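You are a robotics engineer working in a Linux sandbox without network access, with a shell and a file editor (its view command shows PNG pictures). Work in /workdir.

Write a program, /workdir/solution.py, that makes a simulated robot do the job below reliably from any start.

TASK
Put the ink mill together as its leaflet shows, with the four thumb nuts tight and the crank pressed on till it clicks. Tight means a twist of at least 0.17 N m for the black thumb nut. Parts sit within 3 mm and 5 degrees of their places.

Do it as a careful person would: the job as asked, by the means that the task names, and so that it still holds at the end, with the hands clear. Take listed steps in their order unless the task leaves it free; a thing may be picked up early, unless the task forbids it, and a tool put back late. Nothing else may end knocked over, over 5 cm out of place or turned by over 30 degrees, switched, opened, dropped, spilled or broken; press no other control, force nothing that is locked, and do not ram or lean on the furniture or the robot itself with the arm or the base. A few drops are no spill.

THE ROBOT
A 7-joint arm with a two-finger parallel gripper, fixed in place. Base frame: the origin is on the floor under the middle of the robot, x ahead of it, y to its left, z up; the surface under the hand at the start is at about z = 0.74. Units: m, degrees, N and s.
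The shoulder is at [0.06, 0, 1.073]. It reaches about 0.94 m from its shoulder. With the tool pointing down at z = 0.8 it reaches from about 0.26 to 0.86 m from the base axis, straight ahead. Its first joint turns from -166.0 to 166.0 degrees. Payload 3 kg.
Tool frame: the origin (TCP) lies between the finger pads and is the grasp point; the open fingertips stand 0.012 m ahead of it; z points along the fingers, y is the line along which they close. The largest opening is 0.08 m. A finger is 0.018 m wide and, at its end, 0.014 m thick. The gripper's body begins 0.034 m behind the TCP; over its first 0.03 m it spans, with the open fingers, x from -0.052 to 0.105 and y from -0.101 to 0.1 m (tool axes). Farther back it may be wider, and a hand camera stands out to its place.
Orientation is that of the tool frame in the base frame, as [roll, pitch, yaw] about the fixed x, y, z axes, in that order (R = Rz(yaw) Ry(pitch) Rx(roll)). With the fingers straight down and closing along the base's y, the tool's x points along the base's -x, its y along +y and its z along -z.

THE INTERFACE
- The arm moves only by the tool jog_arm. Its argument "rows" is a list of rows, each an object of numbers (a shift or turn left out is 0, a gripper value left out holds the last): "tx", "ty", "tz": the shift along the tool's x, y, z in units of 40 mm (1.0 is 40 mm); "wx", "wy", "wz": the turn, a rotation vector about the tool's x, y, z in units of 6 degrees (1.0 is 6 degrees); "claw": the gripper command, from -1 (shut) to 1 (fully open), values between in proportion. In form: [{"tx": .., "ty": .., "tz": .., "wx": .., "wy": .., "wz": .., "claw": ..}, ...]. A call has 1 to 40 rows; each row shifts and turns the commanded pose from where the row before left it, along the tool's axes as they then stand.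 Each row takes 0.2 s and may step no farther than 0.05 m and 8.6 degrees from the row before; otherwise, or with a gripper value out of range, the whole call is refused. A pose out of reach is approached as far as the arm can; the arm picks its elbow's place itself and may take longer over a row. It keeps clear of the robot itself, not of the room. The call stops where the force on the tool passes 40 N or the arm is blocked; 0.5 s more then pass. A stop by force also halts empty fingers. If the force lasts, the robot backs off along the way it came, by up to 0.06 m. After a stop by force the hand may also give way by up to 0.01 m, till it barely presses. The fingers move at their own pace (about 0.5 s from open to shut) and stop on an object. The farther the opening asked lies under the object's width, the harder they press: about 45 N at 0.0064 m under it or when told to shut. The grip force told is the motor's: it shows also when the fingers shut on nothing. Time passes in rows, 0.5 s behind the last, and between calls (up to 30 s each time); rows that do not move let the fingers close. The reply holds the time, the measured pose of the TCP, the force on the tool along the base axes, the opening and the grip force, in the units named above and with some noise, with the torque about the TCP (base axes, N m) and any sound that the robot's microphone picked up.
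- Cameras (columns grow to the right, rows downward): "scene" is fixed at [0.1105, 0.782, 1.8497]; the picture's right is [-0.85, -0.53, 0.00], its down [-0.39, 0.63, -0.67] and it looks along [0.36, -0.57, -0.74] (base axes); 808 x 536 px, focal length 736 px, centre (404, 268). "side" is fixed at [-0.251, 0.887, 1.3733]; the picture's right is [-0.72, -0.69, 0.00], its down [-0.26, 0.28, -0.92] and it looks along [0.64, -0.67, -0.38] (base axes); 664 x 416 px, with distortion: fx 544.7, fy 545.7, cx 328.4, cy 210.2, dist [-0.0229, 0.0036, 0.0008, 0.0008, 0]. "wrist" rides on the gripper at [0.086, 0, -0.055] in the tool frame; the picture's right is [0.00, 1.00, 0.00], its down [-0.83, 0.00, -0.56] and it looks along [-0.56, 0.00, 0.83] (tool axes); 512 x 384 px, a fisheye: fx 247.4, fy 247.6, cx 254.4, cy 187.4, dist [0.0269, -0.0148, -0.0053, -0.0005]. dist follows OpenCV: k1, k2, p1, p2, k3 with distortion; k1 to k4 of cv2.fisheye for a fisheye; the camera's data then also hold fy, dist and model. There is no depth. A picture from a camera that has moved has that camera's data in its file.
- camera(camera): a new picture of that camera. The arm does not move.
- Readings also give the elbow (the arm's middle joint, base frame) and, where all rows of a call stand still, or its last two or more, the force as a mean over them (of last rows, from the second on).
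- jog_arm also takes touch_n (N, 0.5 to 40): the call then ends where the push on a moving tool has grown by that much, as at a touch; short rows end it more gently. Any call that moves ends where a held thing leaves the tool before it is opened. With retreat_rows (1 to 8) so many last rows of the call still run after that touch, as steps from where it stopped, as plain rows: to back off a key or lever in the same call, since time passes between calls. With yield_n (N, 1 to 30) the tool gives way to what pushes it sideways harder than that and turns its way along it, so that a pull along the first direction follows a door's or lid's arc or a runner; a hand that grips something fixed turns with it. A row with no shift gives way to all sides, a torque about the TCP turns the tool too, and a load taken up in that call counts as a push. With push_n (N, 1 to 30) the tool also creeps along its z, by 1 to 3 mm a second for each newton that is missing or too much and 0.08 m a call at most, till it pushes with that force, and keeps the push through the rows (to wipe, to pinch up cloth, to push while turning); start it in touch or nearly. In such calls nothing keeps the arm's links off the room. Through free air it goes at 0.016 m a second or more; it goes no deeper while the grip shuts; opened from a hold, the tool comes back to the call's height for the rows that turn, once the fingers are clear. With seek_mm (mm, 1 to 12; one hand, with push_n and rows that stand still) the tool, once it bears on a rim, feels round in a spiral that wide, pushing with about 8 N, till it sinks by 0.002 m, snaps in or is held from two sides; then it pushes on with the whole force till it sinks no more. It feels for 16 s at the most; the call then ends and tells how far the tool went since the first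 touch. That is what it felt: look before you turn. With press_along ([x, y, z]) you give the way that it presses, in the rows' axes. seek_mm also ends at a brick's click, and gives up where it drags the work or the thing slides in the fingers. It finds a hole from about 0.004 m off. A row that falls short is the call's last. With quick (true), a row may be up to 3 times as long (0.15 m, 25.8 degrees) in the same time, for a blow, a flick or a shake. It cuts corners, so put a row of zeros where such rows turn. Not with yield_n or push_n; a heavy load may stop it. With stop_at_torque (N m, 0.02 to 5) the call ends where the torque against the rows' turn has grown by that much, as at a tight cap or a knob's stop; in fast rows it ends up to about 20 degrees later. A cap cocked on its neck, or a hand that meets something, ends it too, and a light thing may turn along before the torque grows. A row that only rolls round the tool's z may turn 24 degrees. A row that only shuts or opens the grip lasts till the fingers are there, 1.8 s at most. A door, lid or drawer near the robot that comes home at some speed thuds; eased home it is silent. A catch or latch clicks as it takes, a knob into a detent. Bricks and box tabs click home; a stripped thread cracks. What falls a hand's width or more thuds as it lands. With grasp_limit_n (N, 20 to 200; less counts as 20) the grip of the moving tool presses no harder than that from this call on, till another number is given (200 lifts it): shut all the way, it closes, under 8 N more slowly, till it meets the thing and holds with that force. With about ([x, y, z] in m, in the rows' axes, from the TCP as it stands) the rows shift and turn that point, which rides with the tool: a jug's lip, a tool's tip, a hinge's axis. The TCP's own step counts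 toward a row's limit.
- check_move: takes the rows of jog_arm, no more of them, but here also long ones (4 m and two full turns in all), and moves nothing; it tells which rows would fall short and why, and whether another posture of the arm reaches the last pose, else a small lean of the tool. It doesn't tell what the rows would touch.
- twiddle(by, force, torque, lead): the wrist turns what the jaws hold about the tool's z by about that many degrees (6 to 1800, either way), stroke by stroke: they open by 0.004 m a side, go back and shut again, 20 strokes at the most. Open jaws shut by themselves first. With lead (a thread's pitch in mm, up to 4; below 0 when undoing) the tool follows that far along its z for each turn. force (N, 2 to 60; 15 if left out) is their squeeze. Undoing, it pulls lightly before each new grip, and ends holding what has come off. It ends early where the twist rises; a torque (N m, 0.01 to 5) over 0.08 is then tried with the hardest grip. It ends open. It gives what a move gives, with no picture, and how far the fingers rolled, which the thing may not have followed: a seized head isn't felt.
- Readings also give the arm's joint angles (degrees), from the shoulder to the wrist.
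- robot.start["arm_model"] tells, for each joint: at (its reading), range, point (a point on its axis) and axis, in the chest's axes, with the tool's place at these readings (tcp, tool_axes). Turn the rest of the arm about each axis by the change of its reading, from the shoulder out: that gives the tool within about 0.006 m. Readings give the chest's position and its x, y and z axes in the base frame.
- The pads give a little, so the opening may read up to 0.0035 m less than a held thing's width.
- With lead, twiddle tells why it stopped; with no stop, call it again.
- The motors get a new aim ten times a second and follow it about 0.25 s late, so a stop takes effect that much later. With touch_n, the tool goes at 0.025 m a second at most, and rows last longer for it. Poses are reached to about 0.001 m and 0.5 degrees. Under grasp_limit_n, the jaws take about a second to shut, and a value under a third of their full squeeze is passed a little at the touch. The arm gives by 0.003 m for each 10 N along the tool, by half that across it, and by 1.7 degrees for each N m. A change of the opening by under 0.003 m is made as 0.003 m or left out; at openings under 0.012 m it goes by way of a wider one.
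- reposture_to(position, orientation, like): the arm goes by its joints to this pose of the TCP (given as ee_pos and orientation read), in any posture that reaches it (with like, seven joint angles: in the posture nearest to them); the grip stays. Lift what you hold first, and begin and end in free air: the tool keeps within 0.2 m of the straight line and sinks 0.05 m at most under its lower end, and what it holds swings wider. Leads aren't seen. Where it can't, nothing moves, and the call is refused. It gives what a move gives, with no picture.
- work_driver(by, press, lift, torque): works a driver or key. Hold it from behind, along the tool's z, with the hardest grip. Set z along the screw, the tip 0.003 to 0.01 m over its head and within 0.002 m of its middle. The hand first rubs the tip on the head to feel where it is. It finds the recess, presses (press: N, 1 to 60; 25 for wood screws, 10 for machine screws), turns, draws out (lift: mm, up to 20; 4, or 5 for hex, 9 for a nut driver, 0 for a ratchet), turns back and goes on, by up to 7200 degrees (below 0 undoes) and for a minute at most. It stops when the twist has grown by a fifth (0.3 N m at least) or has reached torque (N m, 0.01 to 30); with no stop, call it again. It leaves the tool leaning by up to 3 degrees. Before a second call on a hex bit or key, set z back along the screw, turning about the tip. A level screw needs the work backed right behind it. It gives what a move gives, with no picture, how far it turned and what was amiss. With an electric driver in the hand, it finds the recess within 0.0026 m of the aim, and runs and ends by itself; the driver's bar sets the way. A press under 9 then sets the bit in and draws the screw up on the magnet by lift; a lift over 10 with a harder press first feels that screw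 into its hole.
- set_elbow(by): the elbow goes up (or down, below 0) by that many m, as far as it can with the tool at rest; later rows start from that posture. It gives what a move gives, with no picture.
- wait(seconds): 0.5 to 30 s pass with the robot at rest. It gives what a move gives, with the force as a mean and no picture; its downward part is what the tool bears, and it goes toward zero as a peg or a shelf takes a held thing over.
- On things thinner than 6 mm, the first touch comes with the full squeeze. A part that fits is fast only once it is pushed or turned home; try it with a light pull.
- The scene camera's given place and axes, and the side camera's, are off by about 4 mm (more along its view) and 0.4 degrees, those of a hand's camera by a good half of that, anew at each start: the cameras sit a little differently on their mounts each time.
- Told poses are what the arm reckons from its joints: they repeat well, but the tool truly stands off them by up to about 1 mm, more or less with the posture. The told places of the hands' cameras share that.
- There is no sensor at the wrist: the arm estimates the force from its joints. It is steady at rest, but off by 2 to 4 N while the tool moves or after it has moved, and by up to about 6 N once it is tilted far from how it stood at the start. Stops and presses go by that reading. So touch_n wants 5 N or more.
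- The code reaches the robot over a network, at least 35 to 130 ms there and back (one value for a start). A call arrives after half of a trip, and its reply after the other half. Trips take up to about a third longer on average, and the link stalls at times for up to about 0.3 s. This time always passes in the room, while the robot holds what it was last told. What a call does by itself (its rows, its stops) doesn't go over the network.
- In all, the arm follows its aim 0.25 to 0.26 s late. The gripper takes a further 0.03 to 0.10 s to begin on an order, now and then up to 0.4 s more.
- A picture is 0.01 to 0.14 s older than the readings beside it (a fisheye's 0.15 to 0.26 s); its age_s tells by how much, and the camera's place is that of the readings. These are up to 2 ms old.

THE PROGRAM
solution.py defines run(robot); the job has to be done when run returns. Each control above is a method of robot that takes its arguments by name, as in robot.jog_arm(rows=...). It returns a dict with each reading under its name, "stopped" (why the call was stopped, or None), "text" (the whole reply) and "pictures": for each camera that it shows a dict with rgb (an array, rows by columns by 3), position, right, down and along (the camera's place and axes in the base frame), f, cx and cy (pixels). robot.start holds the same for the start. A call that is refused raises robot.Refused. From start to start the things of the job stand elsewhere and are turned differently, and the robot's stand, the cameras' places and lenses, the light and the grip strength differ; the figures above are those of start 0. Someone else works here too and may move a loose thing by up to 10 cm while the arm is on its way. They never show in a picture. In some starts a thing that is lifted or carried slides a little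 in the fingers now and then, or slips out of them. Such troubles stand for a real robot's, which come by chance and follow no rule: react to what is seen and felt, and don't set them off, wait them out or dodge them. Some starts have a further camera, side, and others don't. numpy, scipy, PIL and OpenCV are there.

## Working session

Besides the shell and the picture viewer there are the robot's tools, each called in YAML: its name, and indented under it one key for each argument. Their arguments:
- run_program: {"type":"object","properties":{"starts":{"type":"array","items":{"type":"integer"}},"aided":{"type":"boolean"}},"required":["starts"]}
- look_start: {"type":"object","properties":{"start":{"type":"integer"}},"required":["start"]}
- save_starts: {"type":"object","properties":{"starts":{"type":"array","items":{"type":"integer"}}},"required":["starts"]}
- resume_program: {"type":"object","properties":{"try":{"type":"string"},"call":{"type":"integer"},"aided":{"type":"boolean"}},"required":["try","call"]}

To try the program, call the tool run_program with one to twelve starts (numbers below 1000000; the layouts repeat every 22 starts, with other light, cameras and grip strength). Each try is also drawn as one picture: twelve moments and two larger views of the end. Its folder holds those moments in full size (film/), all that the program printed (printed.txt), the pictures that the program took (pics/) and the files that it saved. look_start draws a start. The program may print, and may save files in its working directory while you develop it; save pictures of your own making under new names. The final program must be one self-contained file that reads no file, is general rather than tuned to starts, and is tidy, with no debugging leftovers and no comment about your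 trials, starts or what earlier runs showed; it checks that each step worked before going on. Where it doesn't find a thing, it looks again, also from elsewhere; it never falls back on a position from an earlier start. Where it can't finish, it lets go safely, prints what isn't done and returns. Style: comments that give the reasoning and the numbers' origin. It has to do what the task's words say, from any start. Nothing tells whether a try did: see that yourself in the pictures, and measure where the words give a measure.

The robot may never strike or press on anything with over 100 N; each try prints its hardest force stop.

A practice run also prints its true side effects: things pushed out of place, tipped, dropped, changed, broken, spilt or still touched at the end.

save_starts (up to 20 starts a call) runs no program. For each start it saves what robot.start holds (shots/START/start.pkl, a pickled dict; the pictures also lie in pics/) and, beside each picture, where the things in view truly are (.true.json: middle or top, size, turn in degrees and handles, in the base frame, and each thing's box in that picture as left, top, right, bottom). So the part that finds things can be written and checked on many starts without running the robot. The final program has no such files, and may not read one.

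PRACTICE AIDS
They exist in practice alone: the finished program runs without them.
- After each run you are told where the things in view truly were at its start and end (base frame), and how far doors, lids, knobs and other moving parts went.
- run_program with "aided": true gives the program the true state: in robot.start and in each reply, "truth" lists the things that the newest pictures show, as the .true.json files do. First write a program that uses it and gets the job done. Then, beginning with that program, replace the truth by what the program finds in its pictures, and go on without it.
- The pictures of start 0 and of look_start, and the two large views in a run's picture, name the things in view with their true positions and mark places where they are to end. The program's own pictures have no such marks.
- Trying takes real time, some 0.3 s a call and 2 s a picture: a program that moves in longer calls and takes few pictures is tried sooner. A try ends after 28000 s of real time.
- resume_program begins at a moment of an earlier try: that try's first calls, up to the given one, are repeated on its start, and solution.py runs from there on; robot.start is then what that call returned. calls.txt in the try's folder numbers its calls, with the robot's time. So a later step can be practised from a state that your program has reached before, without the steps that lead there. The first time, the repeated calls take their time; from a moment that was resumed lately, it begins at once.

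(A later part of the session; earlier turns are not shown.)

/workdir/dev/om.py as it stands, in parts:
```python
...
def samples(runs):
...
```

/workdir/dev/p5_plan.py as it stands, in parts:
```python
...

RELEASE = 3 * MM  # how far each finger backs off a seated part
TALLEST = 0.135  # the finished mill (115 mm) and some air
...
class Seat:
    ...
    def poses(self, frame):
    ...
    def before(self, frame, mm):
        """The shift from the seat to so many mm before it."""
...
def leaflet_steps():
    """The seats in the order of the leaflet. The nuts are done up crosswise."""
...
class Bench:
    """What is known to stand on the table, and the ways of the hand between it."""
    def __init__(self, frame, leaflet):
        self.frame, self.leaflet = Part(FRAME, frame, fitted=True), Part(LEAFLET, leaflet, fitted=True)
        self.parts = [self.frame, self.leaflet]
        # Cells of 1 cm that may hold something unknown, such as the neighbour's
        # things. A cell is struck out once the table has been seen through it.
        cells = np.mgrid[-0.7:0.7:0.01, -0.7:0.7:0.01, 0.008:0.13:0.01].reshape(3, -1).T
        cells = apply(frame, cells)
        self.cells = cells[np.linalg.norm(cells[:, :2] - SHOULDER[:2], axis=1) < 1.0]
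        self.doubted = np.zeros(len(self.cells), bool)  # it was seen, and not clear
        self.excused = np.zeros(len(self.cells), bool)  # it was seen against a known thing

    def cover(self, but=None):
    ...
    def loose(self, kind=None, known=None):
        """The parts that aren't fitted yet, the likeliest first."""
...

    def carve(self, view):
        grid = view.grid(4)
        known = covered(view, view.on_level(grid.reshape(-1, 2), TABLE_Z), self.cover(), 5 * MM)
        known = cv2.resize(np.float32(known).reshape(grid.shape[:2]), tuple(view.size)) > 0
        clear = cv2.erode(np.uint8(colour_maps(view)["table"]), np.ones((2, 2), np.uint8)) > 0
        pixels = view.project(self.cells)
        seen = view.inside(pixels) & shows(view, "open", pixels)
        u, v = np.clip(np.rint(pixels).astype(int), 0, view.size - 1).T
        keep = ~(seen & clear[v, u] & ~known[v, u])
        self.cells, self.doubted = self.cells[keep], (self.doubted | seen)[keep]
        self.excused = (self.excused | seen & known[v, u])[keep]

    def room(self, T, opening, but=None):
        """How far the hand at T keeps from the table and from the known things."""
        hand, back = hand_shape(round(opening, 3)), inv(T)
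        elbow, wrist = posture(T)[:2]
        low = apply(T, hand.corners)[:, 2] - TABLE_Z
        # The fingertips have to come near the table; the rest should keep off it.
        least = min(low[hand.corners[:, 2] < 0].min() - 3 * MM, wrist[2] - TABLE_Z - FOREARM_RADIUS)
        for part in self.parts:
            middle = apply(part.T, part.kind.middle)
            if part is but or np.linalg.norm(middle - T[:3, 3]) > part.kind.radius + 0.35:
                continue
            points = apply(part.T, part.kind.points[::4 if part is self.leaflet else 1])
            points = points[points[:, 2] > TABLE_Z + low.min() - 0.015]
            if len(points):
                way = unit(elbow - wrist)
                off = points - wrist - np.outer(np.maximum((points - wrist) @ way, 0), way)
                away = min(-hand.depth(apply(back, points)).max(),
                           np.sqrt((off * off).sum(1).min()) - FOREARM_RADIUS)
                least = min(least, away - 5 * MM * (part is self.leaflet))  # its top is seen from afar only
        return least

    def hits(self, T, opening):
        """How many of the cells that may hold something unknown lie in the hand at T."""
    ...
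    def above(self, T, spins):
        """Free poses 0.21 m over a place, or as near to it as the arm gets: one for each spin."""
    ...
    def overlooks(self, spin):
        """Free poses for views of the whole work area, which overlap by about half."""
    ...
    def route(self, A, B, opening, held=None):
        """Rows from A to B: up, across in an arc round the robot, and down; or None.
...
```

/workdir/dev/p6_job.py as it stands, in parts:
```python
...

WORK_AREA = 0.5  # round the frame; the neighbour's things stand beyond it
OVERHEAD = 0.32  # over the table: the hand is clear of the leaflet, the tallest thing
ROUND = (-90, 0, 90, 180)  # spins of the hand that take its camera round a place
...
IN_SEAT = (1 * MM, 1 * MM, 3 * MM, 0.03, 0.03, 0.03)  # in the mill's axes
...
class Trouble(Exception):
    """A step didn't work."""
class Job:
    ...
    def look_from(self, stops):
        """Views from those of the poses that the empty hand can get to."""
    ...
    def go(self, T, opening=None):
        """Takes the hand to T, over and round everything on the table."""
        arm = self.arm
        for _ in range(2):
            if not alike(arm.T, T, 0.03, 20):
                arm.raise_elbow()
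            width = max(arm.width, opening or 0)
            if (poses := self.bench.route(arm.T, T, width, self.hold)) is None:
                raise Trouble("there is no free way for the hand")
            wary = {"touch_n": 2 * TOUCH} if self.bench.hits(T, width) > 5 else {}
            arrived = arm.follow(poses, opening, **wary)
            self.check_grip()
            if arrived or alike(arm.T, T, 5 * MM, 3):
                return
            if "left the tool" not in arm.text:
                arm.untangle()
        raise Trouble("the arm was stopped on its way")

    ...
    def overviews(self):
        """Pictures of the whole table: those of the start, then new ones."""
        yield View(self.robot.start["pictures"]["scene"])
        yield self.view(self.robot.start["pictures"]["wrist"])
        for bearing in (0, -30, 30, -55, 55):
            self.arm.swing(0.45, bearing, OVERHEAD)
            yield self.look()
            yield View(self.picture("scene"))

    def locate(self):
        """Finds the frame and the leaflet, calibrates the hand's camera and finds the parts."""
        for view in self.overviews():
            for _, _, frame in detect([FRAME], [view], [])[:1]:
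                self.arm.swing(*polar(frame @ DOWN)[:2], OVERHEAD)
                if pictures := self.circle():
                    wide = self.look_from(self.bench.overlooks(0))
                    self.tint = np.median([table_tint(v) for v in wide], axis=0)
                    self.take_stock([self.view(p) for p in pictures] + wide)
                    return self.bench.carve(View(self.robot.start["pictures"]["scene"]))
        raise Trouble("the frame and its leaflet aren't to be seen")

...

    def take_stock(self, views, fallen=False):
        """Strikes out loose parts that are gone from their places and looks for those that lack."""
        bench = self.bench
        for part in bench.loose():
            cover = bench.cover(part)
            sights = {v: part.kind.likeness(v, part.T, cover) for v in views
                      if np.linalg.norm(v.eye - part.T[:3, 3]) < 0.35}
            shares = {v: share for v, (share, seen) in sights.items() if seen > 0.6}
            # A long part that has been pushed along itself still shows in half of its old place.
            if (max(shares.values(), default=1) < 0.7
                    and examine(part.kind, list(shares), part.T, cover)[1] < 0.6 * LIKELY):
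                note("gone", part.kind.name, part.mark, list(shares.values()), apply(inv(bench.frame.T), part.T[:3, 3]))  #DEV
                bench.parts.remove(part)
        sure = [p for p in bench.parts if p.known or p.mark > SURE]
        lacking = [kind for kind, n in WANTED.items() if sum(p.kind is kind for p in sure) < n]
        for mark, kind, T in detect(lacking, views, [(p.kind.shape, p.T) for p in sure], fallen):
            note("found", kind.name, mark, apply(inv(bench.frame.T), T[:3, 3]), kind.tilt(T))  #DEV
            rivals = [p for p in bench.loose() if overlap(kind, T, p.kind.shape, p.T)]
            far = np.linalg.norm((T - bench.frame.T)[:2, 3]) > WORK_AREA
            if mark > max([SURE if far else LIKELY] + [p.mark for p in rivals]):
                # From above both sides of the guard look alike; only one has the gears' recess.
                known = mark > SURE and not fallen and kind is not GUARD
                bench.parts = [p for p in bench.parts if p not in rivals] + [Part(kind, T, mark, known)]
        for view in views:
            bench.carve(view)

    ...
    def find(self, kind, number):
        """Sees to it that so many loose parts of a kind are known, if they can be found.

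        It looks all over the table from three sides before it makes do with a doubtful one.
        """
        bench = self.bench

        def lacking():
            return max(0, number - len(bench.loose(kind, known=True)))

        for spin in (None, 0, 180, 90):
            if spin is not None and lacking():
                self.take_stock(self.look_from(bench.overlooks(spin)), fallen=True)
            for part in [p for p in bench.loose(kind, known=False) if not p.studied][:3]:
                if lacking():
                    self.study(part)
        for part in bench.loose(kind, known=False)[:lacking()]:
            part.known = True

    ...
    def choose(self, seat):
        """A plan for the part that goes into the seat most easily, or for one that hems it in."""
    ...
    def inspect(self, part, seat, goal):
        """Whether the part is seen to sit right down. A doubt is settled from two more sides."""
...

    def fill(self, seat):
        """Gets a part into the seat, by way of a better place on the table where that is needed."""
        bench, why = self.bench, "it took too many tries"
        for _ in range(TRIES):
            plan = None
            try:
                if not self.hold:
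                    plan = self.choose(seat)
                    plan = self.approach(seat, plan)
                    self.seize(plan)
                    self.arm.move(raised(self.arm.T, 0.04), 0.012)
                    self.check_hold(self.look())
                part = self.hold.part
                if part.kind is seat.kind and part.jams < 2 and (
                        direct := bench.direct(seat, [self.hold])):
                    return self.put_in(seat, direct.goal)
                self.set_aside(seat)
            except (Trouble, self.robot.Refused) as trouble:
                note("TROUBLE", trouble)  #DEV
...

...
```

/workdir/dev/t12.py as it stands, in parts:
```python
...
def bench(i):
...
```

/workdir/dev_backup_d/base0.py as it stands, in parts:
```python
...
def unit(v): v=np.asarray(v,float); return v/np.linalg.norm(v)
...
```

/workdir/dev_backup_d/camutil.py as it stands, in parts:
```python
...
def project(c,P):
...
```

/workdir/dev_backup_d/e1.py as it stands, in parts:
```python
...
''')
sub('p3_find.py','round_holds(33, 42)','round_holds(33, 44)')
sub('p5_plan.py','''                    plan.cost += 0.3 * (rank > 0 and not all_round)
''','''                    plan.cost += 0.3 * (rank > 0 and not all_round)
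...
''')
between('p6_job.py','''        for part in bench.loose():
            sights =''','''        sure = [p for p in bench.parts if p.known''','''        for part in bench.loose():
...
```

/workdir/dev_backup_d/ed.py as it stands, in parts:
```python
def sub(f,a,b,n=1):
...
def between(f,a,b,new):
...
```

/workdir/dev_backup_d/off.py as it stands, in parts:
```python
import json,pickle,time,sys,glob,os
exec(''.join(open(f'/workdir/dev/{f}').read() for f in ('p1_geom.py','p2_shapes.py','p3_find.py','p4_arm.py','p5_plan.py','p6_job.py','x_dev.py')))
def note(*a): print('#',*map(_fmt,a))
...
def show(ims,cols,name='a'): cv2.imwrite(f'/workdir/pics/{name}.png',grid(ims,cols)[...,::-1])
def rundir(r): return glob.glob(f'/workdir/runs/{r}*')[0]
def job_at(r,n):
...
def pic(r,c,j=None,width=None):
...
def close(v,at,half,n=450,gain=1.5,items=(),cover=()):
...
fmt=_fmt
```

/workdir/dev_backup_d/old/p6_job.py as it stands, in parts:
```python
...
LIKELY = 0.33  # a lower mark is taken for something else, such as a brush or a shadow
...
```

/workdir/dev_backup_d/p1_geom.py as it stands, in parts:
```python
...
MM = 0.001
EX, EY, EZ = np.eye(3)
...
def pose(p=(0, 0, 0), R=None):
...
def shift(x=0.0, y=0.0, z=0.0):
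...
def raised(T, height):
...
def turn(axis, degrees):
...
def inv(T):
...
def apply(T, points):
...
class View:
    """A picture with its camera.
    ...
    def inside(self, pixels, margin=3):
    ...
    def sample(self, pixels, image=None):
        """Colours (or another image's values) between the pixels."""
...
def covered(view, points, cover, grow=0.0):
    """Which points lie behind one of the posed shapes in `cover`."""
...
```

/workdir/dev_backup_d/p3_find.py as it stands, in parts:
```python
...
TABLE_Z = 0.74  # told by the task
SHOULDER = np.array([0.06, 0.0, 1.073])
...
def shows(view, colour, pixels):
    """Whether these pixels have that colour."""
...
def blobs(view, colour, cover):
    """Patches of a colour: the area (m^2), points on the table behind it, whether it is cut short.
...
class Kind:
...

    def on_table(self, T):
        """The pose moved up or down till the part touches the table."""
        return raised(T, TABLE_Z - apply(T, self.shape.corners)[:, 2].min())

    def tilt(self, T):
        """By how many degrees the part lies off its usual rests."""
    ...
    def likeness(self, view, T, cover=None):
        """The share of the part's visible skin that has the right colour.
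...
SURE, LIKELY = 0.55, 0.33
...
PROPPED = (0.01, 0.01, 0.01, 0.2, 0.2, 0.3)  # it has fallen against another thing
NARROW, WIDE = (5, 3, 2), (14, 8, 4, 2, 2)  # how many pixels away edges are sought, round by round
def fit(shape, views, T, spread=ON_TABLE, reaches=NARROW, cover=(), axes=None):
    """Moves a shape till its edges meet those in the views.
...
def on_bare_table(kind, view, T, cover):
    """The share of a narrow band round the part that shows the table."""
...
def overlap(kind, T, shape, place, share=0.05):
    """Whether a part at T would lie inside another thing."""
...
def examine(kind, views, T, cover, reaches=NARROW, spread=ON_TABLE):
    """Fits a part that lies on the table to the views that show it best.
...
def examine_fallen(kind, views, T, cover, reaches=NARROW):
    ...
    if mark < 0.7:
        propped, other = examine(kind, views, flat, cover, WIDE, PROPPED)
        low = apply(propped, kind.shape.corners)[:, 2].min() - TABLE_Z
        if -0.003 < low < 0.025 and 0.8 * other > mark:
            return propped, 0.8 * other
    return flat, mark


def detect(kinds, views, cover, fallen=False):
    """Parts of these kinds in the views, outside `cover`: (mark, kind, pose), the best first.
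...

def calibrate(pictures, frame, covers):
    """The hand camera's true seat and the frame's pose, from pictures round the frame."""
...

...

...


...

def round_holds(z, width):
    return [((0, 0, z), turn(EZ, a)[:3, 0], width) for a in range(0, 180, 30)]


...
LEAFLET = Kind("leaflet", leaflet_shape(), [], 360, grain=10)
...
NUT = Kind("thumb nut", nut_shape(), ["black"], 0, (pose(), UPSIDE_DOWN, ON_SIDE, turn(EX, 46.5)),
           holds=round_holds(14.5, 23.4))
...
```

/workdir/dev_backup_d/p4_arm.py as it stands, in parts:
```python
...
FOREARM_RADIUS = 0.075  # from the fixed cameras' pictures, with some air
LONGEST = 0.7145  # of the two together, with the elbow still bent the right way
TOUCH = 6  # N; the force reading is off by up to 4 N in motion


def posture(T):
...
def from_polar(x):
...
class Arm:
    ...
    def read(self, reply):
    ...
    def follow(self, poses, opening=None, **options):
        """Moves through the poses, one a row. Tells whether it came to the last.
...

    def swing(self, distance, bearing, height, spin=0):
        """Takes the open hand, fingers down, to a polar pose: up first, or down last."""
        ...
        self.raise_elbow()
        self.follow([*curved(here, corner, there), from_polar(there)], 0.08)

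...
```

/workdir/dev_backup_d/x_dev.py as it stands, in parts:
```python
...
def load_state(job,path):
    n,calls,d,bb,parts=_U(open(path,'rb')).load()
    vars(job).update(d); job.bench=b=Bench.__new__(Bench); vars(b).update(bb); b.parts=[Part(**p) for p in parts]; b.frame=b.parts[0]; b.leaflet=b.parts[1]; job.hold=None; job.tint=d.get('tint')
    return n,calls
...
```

```bash
cd /workdir/dev && cat > t.py <<'E'
from off import *
def note(*a): pass
def profile(views,frame,cover,yaw):
    grid=np.mgrid[0.25:0.8:0.005,-0.38:0.38:0.01,0:1].T[0]
    points=apply(frame@turn(EZ,yaw),grid)
    table,ends=np.zeros((2,grid.shape[1]-4))
    for v in views:
        px=v.project(points); flat=points.reshape(-1,3)
        ok=v.inside(px)&~covered(v,flat,[*cover,*v.cover],5*MM).reshape(px.shape[:2])&(unit(points-v.eye)[...,2]<-0.35)
        c=np.log(np.maximum(v.sample(px),0)+1); t=c[...,::2]-c[...,1:2]-v.tint
        near=ok[:,4:]&ok[:,:-4]&(np.linalg.norm(t[:,:-4],axis=-1)<0.05)
        step=np.linalg.norm(t[:,4:]-t[:,:-4],axis=-1)/0.04+abs(c[:,4:,1]-c[:,:-4,1])/0.2
        table+=near.sum(0); ends+=(near&(step>1)).sum(0)
    return grid[0,2:-2,0],ends/(table+10),table
R=[]
for d in sorted(glob.glob('/workdir/runs/026*')+glob.glob('/workdir/runs/022*')+glob.glob('/workdir/runs/020*')):
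    r=d[14:]; j=job_at(r,0); F=j.bench.frame.T
    if j.tint is None: continue
    L=open(d+'/log.txt').read().split('======== step 0')[0].split('\n')
    cs=[int(l.split()[0]) for l in L if l.strip().endswith(' camera')][-10:]
    vs=[pic(r,c,j) for c in cs]; out=[]
    for yaw in (0,-90,90,180):
        f,s,n=profile(vs,F,j.bench.cover(),yaw); k=s.argmax(); s2=np.where(abs(f-f[k])>0.025,s,0); k2=s2.argmax()
        out.append((f[k],s[k],n[k],f[k2],s2[k2]))
    R.append(out)
R=np.array(R); np.set_printoptions(precision=3)
for k in range(4): print(np.percentile(R[:,k],[0,10,50,90,100],axis=0).T)
E
time python t.py
```

```text
[[ 0.38   0.385  0.39   0.393  0.395]
 [ 0.5    0.608  0.676  0.75   0.81 ]
 [14.    16.    24.    34.    64.   ]
 [ 0.26   0.268  0.362  0.42   0.44 ]
 [ 0.     0.018  0.075  0.283  0.357]]
[[  0.56    0.56    0.56    0.565   0.565]
 [  0.863   0.908   0.926   0.936   0.938]
 [ 63.    109.5   126.    146.    150.   ]
 [  0.26    0.263   0.36    0.535   0.59 ]
 [  0.08    0.091   0.161   0.288   0.505]]
[[  0.485   0.495   0.522   0.53    0.535]
 [  0.3     0.329   0.402   0.556   0.7  ]
 [ 50.     57.     73.5    96.5   111.   ]
 [  0.475   0.48    0.505   0.53    0.585]
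 [  0.22    0.264   0.337   0.465   0.537]]
[[  0.42    0.42    0.42    0.425   0.43 ]
 [  0.767   0.852   0.888   0.904   0.909]
 [ 33.     61.5    85.     94.    100.   ]
 [  0.275   0.287   0.455   0.467   0.475]
 [  0.033   0.043   0.246   0.35    0.389]]
real	0m13.689s
user	0m26.384s
sys	0m0.127s
```

```bash
cd /workdir/dev && cat ed.py && cat > t.py <<'E'
from ed import *
sub('p3_find.py','''def round_holds(z, width):''','''def table_edges(views, frame, cover):
    """Poses on those edges of the table that are in sight, each with its x axis pointing outward.

    The frame is screwed down square to the table. An edge is a line where the
    table's colour ends, not only here and there as at a thing, but all along.
    """
    grid, edges = np.mgrid[0.25:0.8:0.005, -0.4:0.4:0.01, 0:1].T[0], []
    for axes in (frame @ turn(EZ, yaw) for yaw in range(0, 360, 90)):
        points = apply(axes, grid)
        lines, ends = np.zeros((2, grid.shape[1] - 4))
        for view in views:
            pixels = view.project(points)
            hidden = covered(view, points.reshape(-1, 3), [*cover, *view.cover], 5 * MM)
            seen = (view.inside(pixels) & ~hidden.reshape(grid.shape[:2])
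                    & (unit(points - view.eye)[..., 2] < -0.35))  # not at too flat an angle
            colour = np.log(np.maximum(view.sample(pixels), 0) + 1)
            tint = colour[..., ::2] - colour[..., 1:2] - view.tint
            table = seen[:, :-4] & seen[:, 4:] & (np.linalg.norm(tint[:, :-4], axis=2) < 0.05)
            # Over 2 cm the table's own tint changes by less than 4 %, its brightness by less than 20 %.
            change = (np.linalg.norm(tint[:, 4:] - tint[:, :-4], axis=2) / 0.04
                      + np.abs(colour[:, 4:, 1] - colour[:, :-4, 1]) / 0.2)
            lines, ends = lines + table.sum(0), ends + (table & (change > 1)).sum(0)
        shares = ends / (lines + 3)
        if shares.max() > 0.8:
            edges.append(axes @ shift(grid[0, shares.argmax() + 2, 0]))
    return edges


def round_holds(z, width):''')
sub('p5_plan.py','''        self.parts = [self.frame, self.leaflet]
''','''        self.parts, self.edges = [self.frame, self.leaflet], []
''')
sub('p5_plan.py','''    def carve(self, view):''','''    def inside_edges(self, points, walls=False):
        """How far the points keep from the table's edges. Any but the robot's own may be a wall."""
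        return min((-apply(inv(edge), points)[..., 0].max() for edge in self.edges
                    if not walls or apply(inv(edge), SHOULDER)[0] < 0), default=np.inf)

    def carve(self, view):''')
sub('p5_plan.py','''        """How far the hand at T keeps from the table and from the known things."""''','''        """How far the hand at T keeps from the table, the walls and the known things."""''')
sub('p5_plan.py','''        least = min(low[hand.corners[:, 2] < 0].min() - 3 * MM, wrist[2] - TABLE_Z - FOREARM_RADIUS)
''','''        least = min(low[hand.corners[:, 2] < 0].min() - 3 * MM, wrist[2] - TABLE_Z - FOREARM_RADIUS,
                    self.inside_edges(apply(T, hand.corners), walls=True),
                    self.inside_edges(wrist, walls=True) - FOREARM_RADIUS)
''')
sub('p6_job.py','''                    self.take_stock([self.view(p) for p in pictures] + wide)
''','''                    views = [self.view(p) for p in pictures + wide]
                    self.bench.edges = table_edges(views, self.bench.frame.T, self.bench.cover())
                    note("edges", [apply(inv(self.bench.frame.T), e[:3, 3])[:2] for e in self.bench.edges])  #DEV
                    self.take_stock(views)
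''')
E
grep -n "wide" p6_job.py
```

```text
def sub(f,a,b,n=1):
    s=open(f).read(); assert s.count(a)>=1,(f,a); assert n==0 or s.count(a)==1,('ambiguous',f,a); open(f,'w').write(s.replace(a,b))
def between(f,a,b,new):
    s=open(f).read(); i=s.index(a); j=s.index(b,i); open(f,'w').write(s[:i]+new+s[j:])
92:                    wide = self.look_from(self.bench.overlooks(0))
93:                    self.tint = np.median([table_tint(v) for v in wide], axis=0)
94:                    self.take_stock([self.view(p) for p in pictures] + wide)
250:        # The pads give by up to 3.5 mm; a skewed part keeps the jaws a little wider.
251:        widest = max(plan.width + 3 * MM, plan.opening - 6 * MM)
252:        if blocked or not max(plan.width - 4 * MM, MM) < arm.width < widest:
```

```bash
cd /workdir/dev && python - <<'E'
s=open('t.py').read()
s=s.replace('def table_edges(views, frame, cover):','def table_edges(views, table, frame, cover):')
s=s.replace('''    The frame is screwed down square to the table. An edge is a line where the
    table's colour ends, not only here and there as at a thing, but all along.
''','''    The frame is screwed down square to the table. An edge is a line where the
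    `table`'s tint ends, not only here and there as at a thing, but all along.
''')
s=s.replace('''            tint = colour[..., ::2] - colour[..., 1:2] - view.tint
            table = seen[:, :-4] & seen[:, 4:] & (np.linalg.norm(tint[:, :-4], axis=2) < 0.05)
''','''            tint = colour[..., ::2] - colour[..., 1:2]
            bare = seen[:, :-4] & seen[:, 4:] & (np.linalg.norm(tint[:, :-4] - table, axis=2) < 0.05)
''').replace('lines + table.sum(0), ends + (table & (change > 1))','lines + bare.sum(0), ends + (bare & (change > 1))')
s=s.replace('views = [self.view(p) for p in pictures + wide]','views, bench = [self.view(p) for p in pictures] + wide, self.bench')
s=s.replace('self.bench.edges = table_edges(views, self.bench.frame.T, self.bench.cover())','bench.edges = table_edges(views, self.tint, bench.frame.T, bench.cover())')
exec(s)
sub('p6_job.py','return self.bench.carve(View(self.robot.start["pictures"]["scene"]))','return bench.carve(View(self.robot.start["pictures"]["scene"]))')
sub('p6_job.py','''            far = np.linalg.norm((T - bench.frame.T)[:2, 3]) > WORK_AREA
            if mark > max([SURE if far else LIKELY] + [p.mark for p in rivals]):
''','''            if bench.inside_edges(apply(T, kind.middle)) < 0.025:
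                continue  # the table's bright edge looks like a bar
            if mark > max([SURE if bench.is_far(T) else LIKELY] + [p.mark for p in rivals]):
''')
sub('p6_job.py','''WORK_AREA = 0.5  # round the frame; the neighbour's things stand beyond it
''','')
sub('p5_plan.py','''RELEASE = 3 * MM''','''WORK_AREA = 0.5  # round the frame; the neighbour's things stand beyond it
RELEASE = 3 * MM''')
sub('p5_plan.py','''    def inside_edges(''','''    def is_far(self, T):
        return np.linalg.norm((T - self.frame.T)[:2, 3]) > WORK_AREA

    def inside_edges(''')
sub('p6_job.py','''        """Takes the hand to T, over and round everything on the table."""
        arm = self.arm
        for _ in range(2):
''','''        """Takes the hand to T, over and round everything on the table.

        It goes slowly, by feel, where something unknown may stand or has just stopped it.
        """
        arm, bench = self.arm, self.bench
        for stops in range(2):
''')
sub('p6_job.py','''            if (poses := self.bench.route(arm.T, T, width, self.hold)) is None:
                raise Trouble("there is no free way for the hand")
            wary = {"touch_n": 2 * TOUCH} if self.bench.hits(T, width) > 5 else {}
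            arrived = arm.follow(poses, opening, **wary)
''','''            if (poses := bench.route(arm.T, T, width, self.hold)) is None:
                raise Trouble("there is no free way for the hand")
            wary = stops or bench.is_far(T) or bench.hits(T, width) > 5
            arrived = arm.follow(poses, opening, **(WARY if wary else {}))
''')
sub('p4_arm.py','''TOUCH = 6  # N; the force reading is off by up to 4 N in motion
''','''TOUCH = 6  # N; the force reading is off by up to 4 N in motion
WARY = {"touch_n": 2 * TOUCH}  # on a long way it drifts by more
''')
sub('p4_arm.py','''    def swing(self, distance, bearing, height, spin=0):''','''    def swing(self, distance, bearing, height, spin=0, **options):''')
sub('p4_arm.py','''from_polar(there)], 0.08)''','''from_polar(there)], 0.08, **options)''')
sub('p6_job.py','''self.arm.swing(0.45, bearing, OVERHEAD)''','''self.arm.swing(0.45, bearing, OVERHEAD, **WARY)''')
sub('x_dev.py',"b=Bench.__new__(Bench); vars(b).update(bb);","b=Bench.__new__(Bench); b.edges=[]; vars(b).update(bb);")
E
cat > t.py <<'E'
from off import *
def note(*a): pass
for d in sorted(glob.glob('/workdir/runs/026*')+glob.glob('/workdir/runs/022*')+glob.glob('/workdir/runs/020*')):
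    r=d[14:]; j=job_at(r,0); F=j.bench.frame.T
    if j.tint is None: continue
    L=open(d+'/log.txt').read().split('======== step 0')[0].split('\n')
    cs=[int(l.split()[0]) for l in L if l.strip().endswith(' camera')][-10:]
    vs=[pic(r,c,j) for c in cs]; b=j.bench
    b.edges=table_edges(vs,j.tint,F,b.cover()[:2])
    print(r,[fmt(apply(inv(F),e[:3,3])[:2].round(3)) for e in b.edges],fmt(apply(inv(F),SHOULDER)[:2]),fmt(min(b.inside_edges(apply(p.T,p.kind.middle),True) for p in b.loose(known=True))))
E
time python t.py
```

```text
020_start25 ['[0.385 -0]', '[-0.425 0]', '[0 -0.56]'] [-0.607 0.169] 0.293
020_start28 ['[0.39 0]', '[-0.425 0]', '[-0 -0.56]'] [-0.608 0.116] 0.275
020_start30 ['[0.385 0]', '[-0.425 0]', '[-0 -0.565]'] [-0.61 0.214] 0.228
020_start31 ['[0.39 0]', '[-0.425 0]', '[-0 -0.565]'] [-0.608 0.0198] 0.2
020_start33 ['[0.39 0]', '[-0.425 0]', '[-0 -0.56]'] [-0.606 0.222] 0.216
020_start35 ['[0.385 0]', '[-0.425 0]', '[-0 -0.565]'] [-0.607 0.12] 0.254
020_start36 ['[0.39 0]', '[-0.425 0]', '[-0 -0.565]'] [-0.675 0.0261] 0.242
020_start37 ['[0.39 -0]', '[-0.425 0]', '[0 -0.56]'] [-0.675 0.0733] 0.257
020_start38 ['[0.39 -0]', '[-0.42 0]', '[0 -0.56]'] [-0.625 0.16] 0.233
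020_start39 ['[0.39 0]', '[-0.42 0]', '[0 -0.56]'] [-0.676 0.123] 0.245
020_start40 ['[0.39 -0]', '[-0.42 0]', '[-0 -0.565]'] [-0.607 0.22] 0.114
020_start41 ['[0.39 0]', '[-0.425 0]', '[-0 -0.56]'] [-0.675 0.0338] 0.269
022_start20 ['[0.385 0]', '[-0.425 0]', '[-0 -0.56]'] [-0.607 0.219] 0.243
022_start21 ['[0.39 0]', '[-0.42 0]', '[-0 -0.565]'] [-0.608 0.218] 0.21
022_start44 ['[0.39 -0]', '[-0.425 0]', '[0 -0.56]'] [-0.608 0.0198] 0.152
022_start45 ['[0.395 -0]', '[-0.43 0]', '[0 -0.56]'] [-0.657 0.0716] 0.245
022_start46 ['[-0.42 0]', '[-0 -0.56]'] [-0.607 -0.0823] 0.235
022_start47 ['[0.39 -0]', '[-0.425 0]', '[-0 -0.56]'] [-0.607 0.171] 0.298
022_start48 ['[0.39 0]', '[-0.425 0]', '[-0 -0.565]'] [-0.607 0.169] 0.178
022_start49 ['[0.39 0]', '[-0.425 0]', '[-0 -0.56]'] [-0.607 0.122] 0.252
022_start50 ['[0.39 0]', '[-0.425 0]', '[0 -0.56]'] [-0.606 0.123] 0.275
022_start51 ['[-0.42 0]', '[0 -0.56]'] [-0.674 0.181] 0.186
022_start52 ['[0.385 0]', '[-0.42 0]', '[-0 -0.565]'] [-0.609 0.217] 0.229
022_start53 ['[-0.42 0]', '[-0 -0.56]'] [-0.608 0.0182] 0.195
026_start54 ['[0.385 -0]', '[-0.425 0]', '[-0 -0.56]'] [-0.675 -0.0746] 0.264
026_start55 ['[0.385 0]', '[-0.42 0]', '[-0 -0.56]'] [-0.608 0.217] 0.217
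026_start56 ['[0.39 0]', '[-0.42 0]', '[-0 -0.56]'] [-0.607 -0.0771] 0.182
026_start57 ['[0.39 0]', '[-0.42 0]', '[-0 -0.56]'] [-0.607 0.119] 0.259
026_start58 ['[0.385 -0]', '[-0.425 0]', '[0 -0.565]'] [-0.674 0.0264] 0.236
026_start59 ['[0.39 0]', '[-0.425 0]', '[-0 -0.56]'] [-0.674 0.077] 0.256
026_start60 ['[0.39 -0]', '[-0.425 0]', '[0 -0.565]'] [-0.625 0.164] 0.231
026_start61 ['[0.39 -0]', '[-0.42 0]', '[0 -0.56]'] [-0.675 0.126] 0.243
026_start62 ['[0.385 -0]', '[-0.42 0]', '[-0 -0.56]'] [-0.607 0.219] 0.108
026_start63 ['[0.385 -0]', '[-0.42 0]', '[-0 -0.56]'] [-0.674 0.025] 0.262
026_start64 ['[0.385 0]', '[-0.43 0]', '[0 -0.56]'] [-0.607 0.219] 0.242
026_start65 ['[0.385 0]', '[-0.42 0]', '[-0 -0.565]'] [-0.606 0.221] 0.205
real	0m9.075s
user	0m16.843s
sys	0m0.215s
```

```bash
cd /workdir/dev && python - <<'E'
from ed import *
sub('p3_find.py','''def calibrate(pictures''','''def lying_on(kind, views, centre, things):
    """Poses of a part on top of `things` near a place, at any height and slant, that have its colour.

    Poses are drawn by lot and let down till they touch. The best are varied a
    few times, each by itself, so that they don't all crowd round one find.
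    """
    rng, reach, cell = np.random.default_rng(0), 0.13, 2 * MM
    heights = np.full((400, 400), TABLE_Z)

    def cells(points):
        return tuple(np.clip(np.rint((points - centre)[..., :2].T / cell).astype(int) + 200, 0, 399))

    for other, T in things:
        skin = apply(T, other.shape.skin(cell / 2)[0])
        np.maximum.at(heights, cells(skin), skin[:, 2])
    heights = cv2.erode(heights, np.ones((3, 3), np.uint8))  # a drawn pose is never exact
    colour = next(iter(kind.seeds))
    pick = rng.choice(np.flatnonzero(kind.colours == colour), 80)
    body = np.r_[kind.skin[pick], rng.choice(kind.skin, 60)] - kind.middle

    def judged(places, turns):
        R = turns.as_matrix()
        points = places[:, None] + body @ R.transpose(0, 2, 1)
        lift = np.max(heights[cells(points)].T - points[..., 2], axis=1)[:, None] * EZ
        up = np.maximum(R[:, 2] @ kind.normals[pick].T, 0)
        right = np.mean([shows(v, colour, v.project(points[:, :80] + lift[:, None])).T for v in views], 0)
        return places + lift, np.sum(up * (right - 0.5), axis=1)

    def tipped(n, degrees):
        return Rotation.from_rotvec(rng.normal(size=(n, 3)) * degrees, degrees=True)

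    n = 30000
    turns = (tipped(n, rng.choice((0, 20), (n, 1))) * Rotation.from_rotvec(rng.uniform(0, 7, (n, 1)) * EZ)
             * Rotation.from_matrix(rng.choice(kind.rests, n)[:, :3, :3]))
    places, merits = judged(centre + rng.uniform(-reach, reach, (n, 3)), turns)
    for size in np.geomspace(8, 1, 25):  # mm and degrees
        best = np.argsort(-merits)[:200]
        places, turns, merits = places[best], turns[best], merits[best]
        each = np.arange(200).repeat(10)
        varied = tipped(2000, size) * turns[each]
        moved, others = judged(places[each] + rng.normal(size=(2000, 3)) * size * MM, varied)
        k = 10 * np.arange(200) + others.reshape(200, 10).argmax(1)
        better = others[k] > merits
        places[better], merits[better] = moved[k[better]], others[k[better]]
        turns[better] = varied[k[better]]
    return [pose(places[k], turns[int(k)].as_matrix()) @ pose(-kind.middle) for k in np.argsort(-merits)[:60]]


def calibrate(pictures''')
E
cat > t.py <<'E'
from om import *
ims=[]; S=leaflet_steps()
for r,n,cs in samples(['027']):
    j=job_at(r,n); b=j.bench; F=b.frame.T; kind=S[n].kind
    vs=[pic(r,c,j) for c in cs[:4]]
    L=open(rundir(r)+'/log.txt').read().split(f'======== step {n} ')[1]
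    for p in b.loose(kind):
        if np.mean([kind.likeness(v,p.T) for v in vs])<0.5: b.parts.remove(p)
    cover=b.cover(); t=time.time()
    Ts=lying_on(kind,vs,F[:3,3],[(p.kind,p.T) for p in b.parts if p is not b.leaflet]); t1=time.time()-t
    f1=sorted((examine(kind,vs,T,cover,(8,5,3,2),PROPPED) for T in Ts),key=lambda f:-f[1])
    f2=max((examine(kind,vs,s.before(F,s.proud)@s.poses(F)[0],cover,NARROW,IN_SEAT) for s in S if s.kind is kind),key=lambda f:f[1])
    T,m=max(f1[0],f2,key=lambda f:f[1])
    print(r,n,kind.name,fmt([f[1] for f in f1[:6]]),'seat',fmt(f2[1]),fmt(apply(inv(F)@T,kind.middle)*1000),fmt(kind.tilt(T)),fmt((t1,time.time()-t)),flush=True)
    v=max(vs,key=lambda v:kind.likeness(v,T,cover)[1])
    im=close(v,apply(T,kind.middle),max(0.05,kind.radius*1.3),330,1.3,[(kind.shape,T)],cover); cv2.putText(im,f'{r[4:]} {n} {m:.2f}',(2,12),0,0.45,(255,255,0),1); ims.append(im)
show(ims,4)
E
time python t.py
```

```text
027_start54 1 bearing block (0.139 0.137 0.135 0.13 0.13 0.113) seat 0 [26.1 -169 13.3] 19.4 (3.1 5.75)
027_start54 2 bearing block (0.804 0.763 0.604 0.566 0.529 0.521) seat 0 [35.3 -16 23.4] 96 (3.05 5.49)
027_start54 3 bearing block (0.791 0.727 0.677 0.552 0.547 0.524) seat 0.805 [-37.6 -54.4 56.4] 0.411 (3.02 5.4)
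027_start55 10 cap bar (0.919 0.919 0.918 0.917 0.916 0.915) seat 0.924 [-0.0659 -54.5 80.6] 1.1 (3.11 6.66)
027_start56 10 cap bar (0.862 0.857 0.856 0.854 0.854 0.851) seat 0 [20.8 27.9 90.1] 0.553 (3.2 6.13)
027_start57 10 cap bar (0.833 0.832 0.832 0.832 0.831 0.831) seat 0 [-13.9 -21.4 91.7] 0.347 (3.03 6.12)
027_start60 10 cap bar (0.447 0.429 0 0 0 0) seat 0 [155 21.7 44.7] 7.58 (3.12 4.73)
027_start60 11 cap bar (0.824 0.816 0.812 0.802 0.787 0.782) seat 0.806 [-1.28 53.4 82.1] 3.92 (3.08 5.24)
027_start61 10 cap bar (0.94 0.922 0.92 0.918 0.918 0.915) seat 0.923 [0.557 -54 78.8] 0.363 (2.98 5.52)
027_start62 12 thumb nut (0.786 0.78 0.776 0.776 0.776 0.774) seat 0.768 [-66 -53.9 94.8] 2.71 (3.01 4.91)
027_start65 12 thumb nut (0.289 0.287 0.263 0.26 0.26 0.259) seat 0.0875 [9.8 34.8 79.1] 10.9 (2.93 4.91)
027_start65 13 thumb nut (0.869 0.866 0.863 0.861 0.859 0.854) seat 0.842 [66.2 53.6 94.1] 2.06 (2.85 4.79)
real	1m7.614s
user	1m5.537s
sys	0m5.413s
```

View /workdir/pics/a.png

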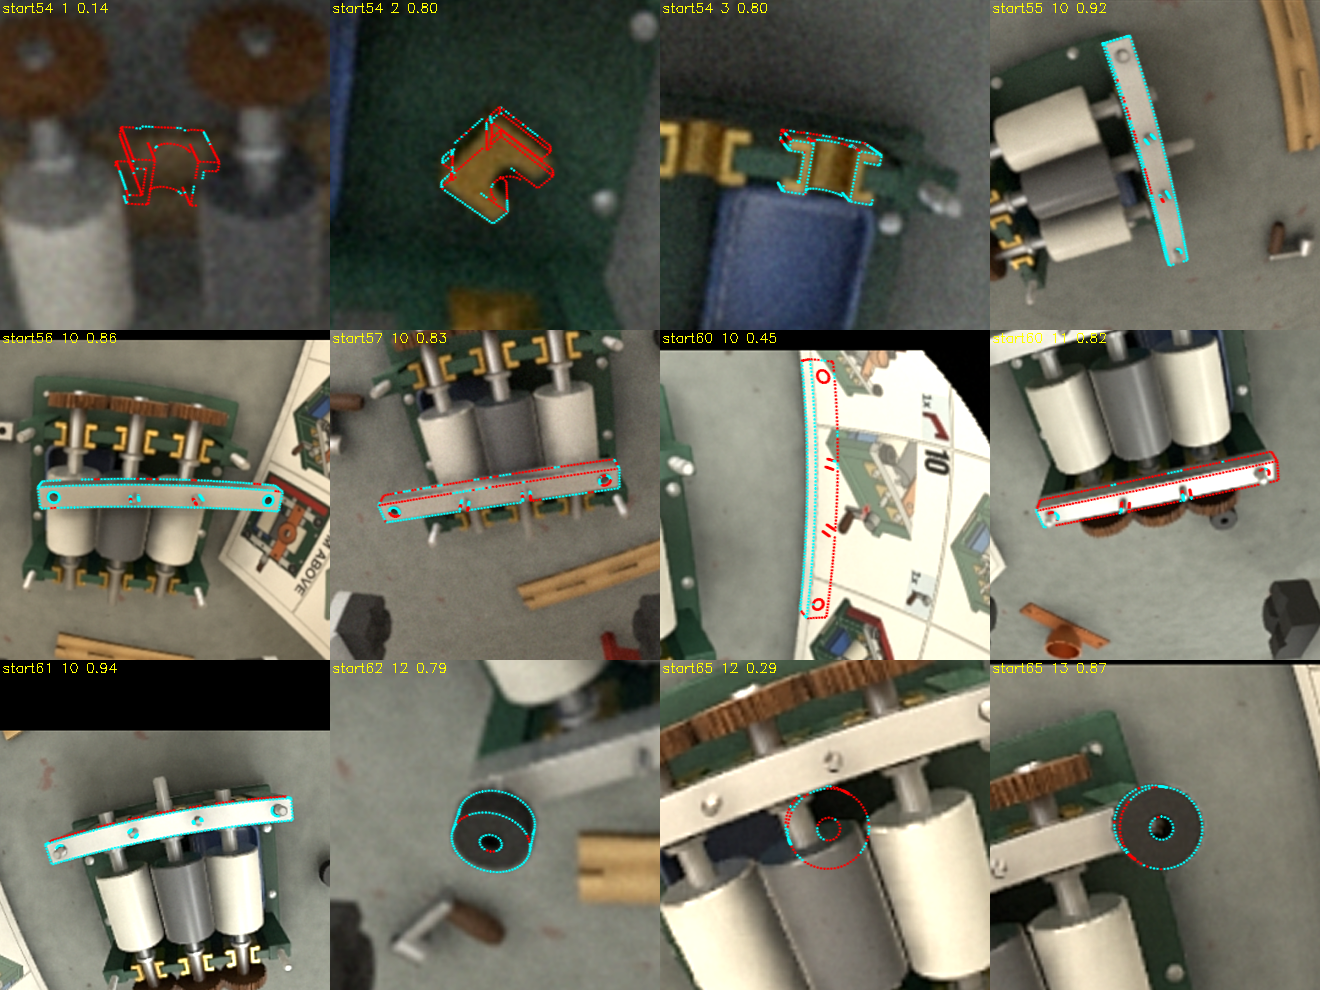

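```bash
cd /workdir/dev && python - <<'E'
from ed import *
between('p3_find.py','def lying_on(','def calibrate(pictures','''def heights_of(things, centre):
    """A function that tells how high these posed shapes reach at points near a place."""
    heights = np.full((400, 400), TABLE_Z)

    def cells(points):
        return tuple(np.clip(np.rint((points - centre)[..., :2].T / (2 * MM)).astype(int) + 200, 0, 399))

    for shape, T in things:
        skin = apply(T, shape.skin(MM)[0])
        np.maximum.at(heights, cells(skin), skin[:, 2])
    heights = cv2.erode(heights, np.ones((3, 3), np.uint8))  # some play for poses that aren't exact
    return lambda points: heights[cells(points)].T


def detect_on_mill(kind, views, frame, cover):
    """As `detect`, for one part that has fallen onto the mill and may lie at any height and slant.

    Poses are drawn by lot and let down till they touch. Those that cover most of
    the part's colour are then varied, each by itself, and fitted to the edges.
    """
    rng, colour = np.random.default_rng(0), next(iter(kind.seeds))
    height = heights_of([thing for thing in cover if thing[0] is not LEAFLET.shape], frame[:3, 3])
    painted = rng.choice(np.flatnonzero(kind.colours == colour), 80)
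    body = np.r_[kind.skin[painted], rng.choice(kind.skin, 60)] - kind.middle

    def let_down(places, turns):
        points = places[:, None] + body @ turns.transpose(0, 2, 1)
        lift = np.max(height(points) - points[..., 2], axis=1)[:, None] * EZ
        right = np.mean([shows(v, colour, v.project(points[:, :80] + lift[:, None])).T for v in views], 0)
        up = np.maximum(turns[:, 2] @ kind.normals[painted].T, 0)
        return np.sum(up * (right - 0.5), axis=1), places + lift, turns

    def turned(n, degrees):
        return Rotation.from_rotvec(rng.normal(size=(n, 3)) * degrees, degrees=True).as_matrix()

    n, kept = 30000, 200
    drawn = let_down(frame[:3, 3] + rng.uniform(-0.13, 0.13, (n, 3)),  # half lie level, half aslant
                     turned(n, rng.choice((0, 20), (n, 1))) @ turned(n, 360 * EZ)
                     @ rng.choice(kind.rests, n)[:, :3, :3])
    merits, places, turns = (a[np.argsort(-drawn[0])[:kept]] for a in drawn)
    for size in np.geomspace(8, 1, 250):  # mm and degrees
        drawn = let_down(places + rng.normal(size=(kept, 3)) * size * MM, turned(kept, size) @ turns)
        better = drawn[0] > merits
        merits[better], places[better], turns[better] = (a[better] for a in drawn)
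    T, mark = max((examine(kind, views, pose(places[k], turns[k]) @ pose(-kind.middle), cover,
                           (8, *NARROW), PROPPED) for k in np.argsort(-merits)[:60]), key=lambda f: f[1])
    return [(mark, kind, T)] if mark > SURE else []


''')
sub('p3_find.py','''    def on_table(self, T):
        """The pose moved up or down till the part touches the table."""
        return raised(T, TABLE_Z - apply(T, self.shape.corners)[:, 2].min())
''','''    def height(self, T):
        """How high over the table the part's lowest point is."""
        return apply(T, self.shape.corners)[:, 2].min() - TABLE_Z

    def on_table(self, T):
        return raised(T, -self.height(T))
''')
sub('p3_find.py','''        low = apply(propped, kind.shape.corners)[:, 2].min() - TABLE_Z
        if -0.003 < low < 0.025 and 0.8 * other > mark:
''','''        if -0.003 < kind.height(propped) < max(0.025, kind.height(T) + 0.005) and 0.8 * other > mark:
''')
sub('p6_job.py','''    def take_stock(self, views, fallen=False):''','''    def take_stock(self, views, fallen=False, on_mill=None):''')
sub('p6_job.py','''        for mark, kind, T in detect(lacking, views, [(p.kind.shape, p.T) for p in sure], fallen):
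''','''        cover = [(p.kind.shape, p.T) for p in sure]
        finds = detect(lacking, views, cover, fallen)
        if on_mill in lacking and views:
            finds += detect_on_mill(on_mill, views, bench.frame.T, cover)
        for mark, kind, T in finds:
''')
sub('p6_job.py','''        """Strikes out loose parts that are gone from their places and looks for those that lack."""''',
'''        """Strikes out loose parts that are gone from their places and looks for those that lack.

        The kind `on_mill` is sought on top of the mill as well.
        """''')
sub('p6_job.py','''        It looks all over the table from three sides before it makes do with a doubtful one.
''','''        It looks all over the table and the mill before it makes do with a doubtful one.
''')
sub('p6_job.py','''        for spin in (None, 0, 180, 90):
            if spin is not None and lacking():
                self.take_stock(self.look_from(bench.overlooks(spin)), fallen=True)
''','''        for stops, on_mill in ((None, None), (bench.overlooks(0), None),
                               (bench.above(bench.frame.T, ROUND), kind),
                               (bench.overlooks(180), None), (bench.overlooks(90), None)):
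            if stops and lacking():
                self.take_stock(self.look_from(stops), True, on_mill)
''')
sub('p6_job.py','''    def fill(self, seat):''','''    def fell_in(self, seat):
        """Whether a part that slipped has dropped right into the seat, and needs nothing more."""
        for part, goal in itertools.product(self.bench.loose(seat.kind), seat.poses(self.bench.frame.T)):
            if not seat.proud and overlap(seat.kind, part.T, seat.kind.shape, goal, 0.7):
                if self.inspect(part, seat, goal):
                    part.T, part.fitted = goal, True
                return part.fitted
        return False

    def fill(self, seat):''')
sub('p6_job.py','''                if not self.hold:
                    plan = self.choose(seat)
''','''                if not self.hold:
                    if self.fell_in(seat):
                        return
                    plan = self.choose(seat)
''')
E
cat > t.py <<'E'
from om import *
ims=[]; S=leaflet_steps()
for r,n,cs in samples(['027']):
    j=job_at(r,n); b=j.bench; F=b.frame.T; kind=S[n].kind
    vs=[pic(r,c,j) for c in cs[:4]]
    L=open(rundir(r)+'/log.txt').read().split(f'======== step {n} ')[1].split('INJECTED')[0]
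    import re
    p=min(b.loose(kind),key=lambda p:np.mean([kind.likeness(v,p.T) for v in vs])); b.parts.remove(p)
    t=time.time(); print(r,n,kind.name); j.take_stock(vs,True,kind); print('   ',fmt(time.time()-t),[overlap(kind,p.T,kind.shape,g,0.7) for p in b.loose(kind,known=False) for g in S[n].poses(F)[:2]])
E
time python t.py 2>&1 | cut -c1-150
```

```text
027_start54 1 bearing block
# found bearing block 0.536 [-0.142 0.202 0.0129] 90
    16.1 [np.False_, np.False_]
027_start54 2 bearing block
# gone bearing block 0.349 (0.319 0.154) [-0.0347 -0.195 0.0128]
# found bearing block 0.201 [0.0359 -0.174 0.0129] 90
# found bearing block 0.763 [0.0265 -0.0103 0.0219] 90.9
    12.3 [np.False_, np.False_]
027_start54 3 bearing block
# found bearing block 0.201 [-0.0249 -0.185 -5.4e-05] 0
# found bearing block 0.788 [0.0256 -0.0102 0.0229] 96.1
    14.4 [np.False_, np.False_]
027_start55 10 cap bar
# found cap bar 0.922 [2.56e-05 -0.0542 0.0697] 1.66
    6.83 [np.True_, np.True_]
027_start56 10 cap bar
# found cap bar 0.856 [0.0207 0.0279 0.0806] 0.544
    6.91 [np.False_, np.False_]
027_start57 10 cap bar
# found cap bar 0.834 [-0.0139 -0.0214 0.0809] 0.383
    9.69 [np.False_, np.False_]
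027_start60 10 cap bar
# found cap bar 0.335 [-0.0786 -0.0243 0.0443] 94.4
    8.95 [np.False_, np.False_]
027_start60 11 cap bar
# found cap bar 0.806 [0.000149 0.0518 0.0705] 7.27
    5.98 [np.False_, np.False_]
027_start61 10 cap bar
# found cap bar 0.923 [0.000264 -0.0538 0.0693] 1.29
    6.04 [np.True_, np.True_]
027_start62 12 thumb nut
# found thumb nut 0.215 [0.0318 -0.334 0.0163] 180
# found thumb nut 0.789 [-0.0661 -0.0544 0.0868] 2.79
    13.8 [np.False_, np.False_]
027_start65 12 thumb nut
# found thumb nut 0.289 [-0.158 -0.0834 0.0117] 90
# found thumb nut 0.257 [-0.000177 -0.0926 0.0317] 170
# found thumb nut 0.243 [0.00285 -0.0832 -8.09e-07] 0
# found thumb nut 0.207 [0.0345 -0.0823 0.0117] 90
    9.9 []
027_start65 13 thumb nut
# found thumb nut 0.262 [-0.154 -0.0806 7.81e-06] 0
# found thumb nut 0.198 [-0.129 -0.114 0.0117] 90
# found thumb nut 0.872 [0.0666 0.0534 0.0862] 2.69
    12.9 [np.False_, np.False_, np.False_, np.False_, np.False_, np.False_]
real	2m5.893s
user	2m5.135s
sys	0m5.591s
```

```bash
cd /workdir/dev && sed -i 's/seat.kind.shape, goal, 0.7):/seat.kind.shape, goal, 0.4):/' p6_job.py && cat > t.py <<'E'
from om import *
ims=[]; S=leaflet_steps()
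for r,n,cs in samples(['027_start65'])[:1]:
    j=job_at(r,n); b=j.bench; F=b.frame.T; kind=S[n].kind
    vs=[pic(r,c,j) for c in cs[:4]]
    p=min(b.loose(kind),key=lambda p:np.mean([kind.likeness(v,p.T) for v in vs])); b.parts.remove(p)
    cover=b.cover()
    T0=F@shift(0.003,-0.085)@NUT.rests[1]
    for v in vs:
        T,m=examine(kind,[v],T0,cover,WIDE); print(fmt(apply(inv(F),T[:3,3])),m,kind.likeness(v,T,cover),on_bare_table(kind,v,T,cover),fit(kind.shape,[v],T,cover=cover)[1],[fmt((a*1e6,apply(inv(F),bl.mean(0)))) for a,bl,c in blobs(v,'black',cover) if np.linalg.norm(bl.mean(0)-T0[:3,3])<0.04])
        ims.append(close(v,T0[:3,3],0.05,330,1.3,[(kind.shape,T)],cover))
print(NUT.seeds)
show(ims,4)
E
time python t.py 2>&1 | cut -c1-350
```

```text
[0.003 -0.085 0.016] 0.0 (np.float64(0.0), np.float64(0.0)) 1.0 0.0 []
[0.00382 -0.0831 0.016] 0.0 (np.float64(0.0), np.float64(0.0)) 0.7142857142857143 0.0 ['(52 [-0.0157 -0.107 -5.19e-05])']
[-0.000239 -0.0968 0.016] 0.24234409849050334 (np.float64(0.5708329085379776), np.float64(1.0)) 0.9504950495049505 0.40982851810063803 ['(2.69e+03 [-0.00442 -0.08 -2.59e-05])', '(1.57e+03 [-0.02 -0.0814 -2.39e-05])']
[-0.00954 -0.0799 0.016] 0.0578856152006793 (np.float64(0.5386740497480023), np.float64(0.6489932935768772)) 0.5428571428571428 0.33665818643943546 ['(752 [0.00178 -0.0893 -3.71e-05])', '(35.6 [-0.024 -0.106 -4.83e-05])', '(335 [0.0052 -0.0852 -3.36e-05])']
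{'black': (array([-0.  ,  0.  ,  0.01]), np.float64(0.000372))}
real	0m0.921s
user	0m1.123s
sys	0m0.077s
```

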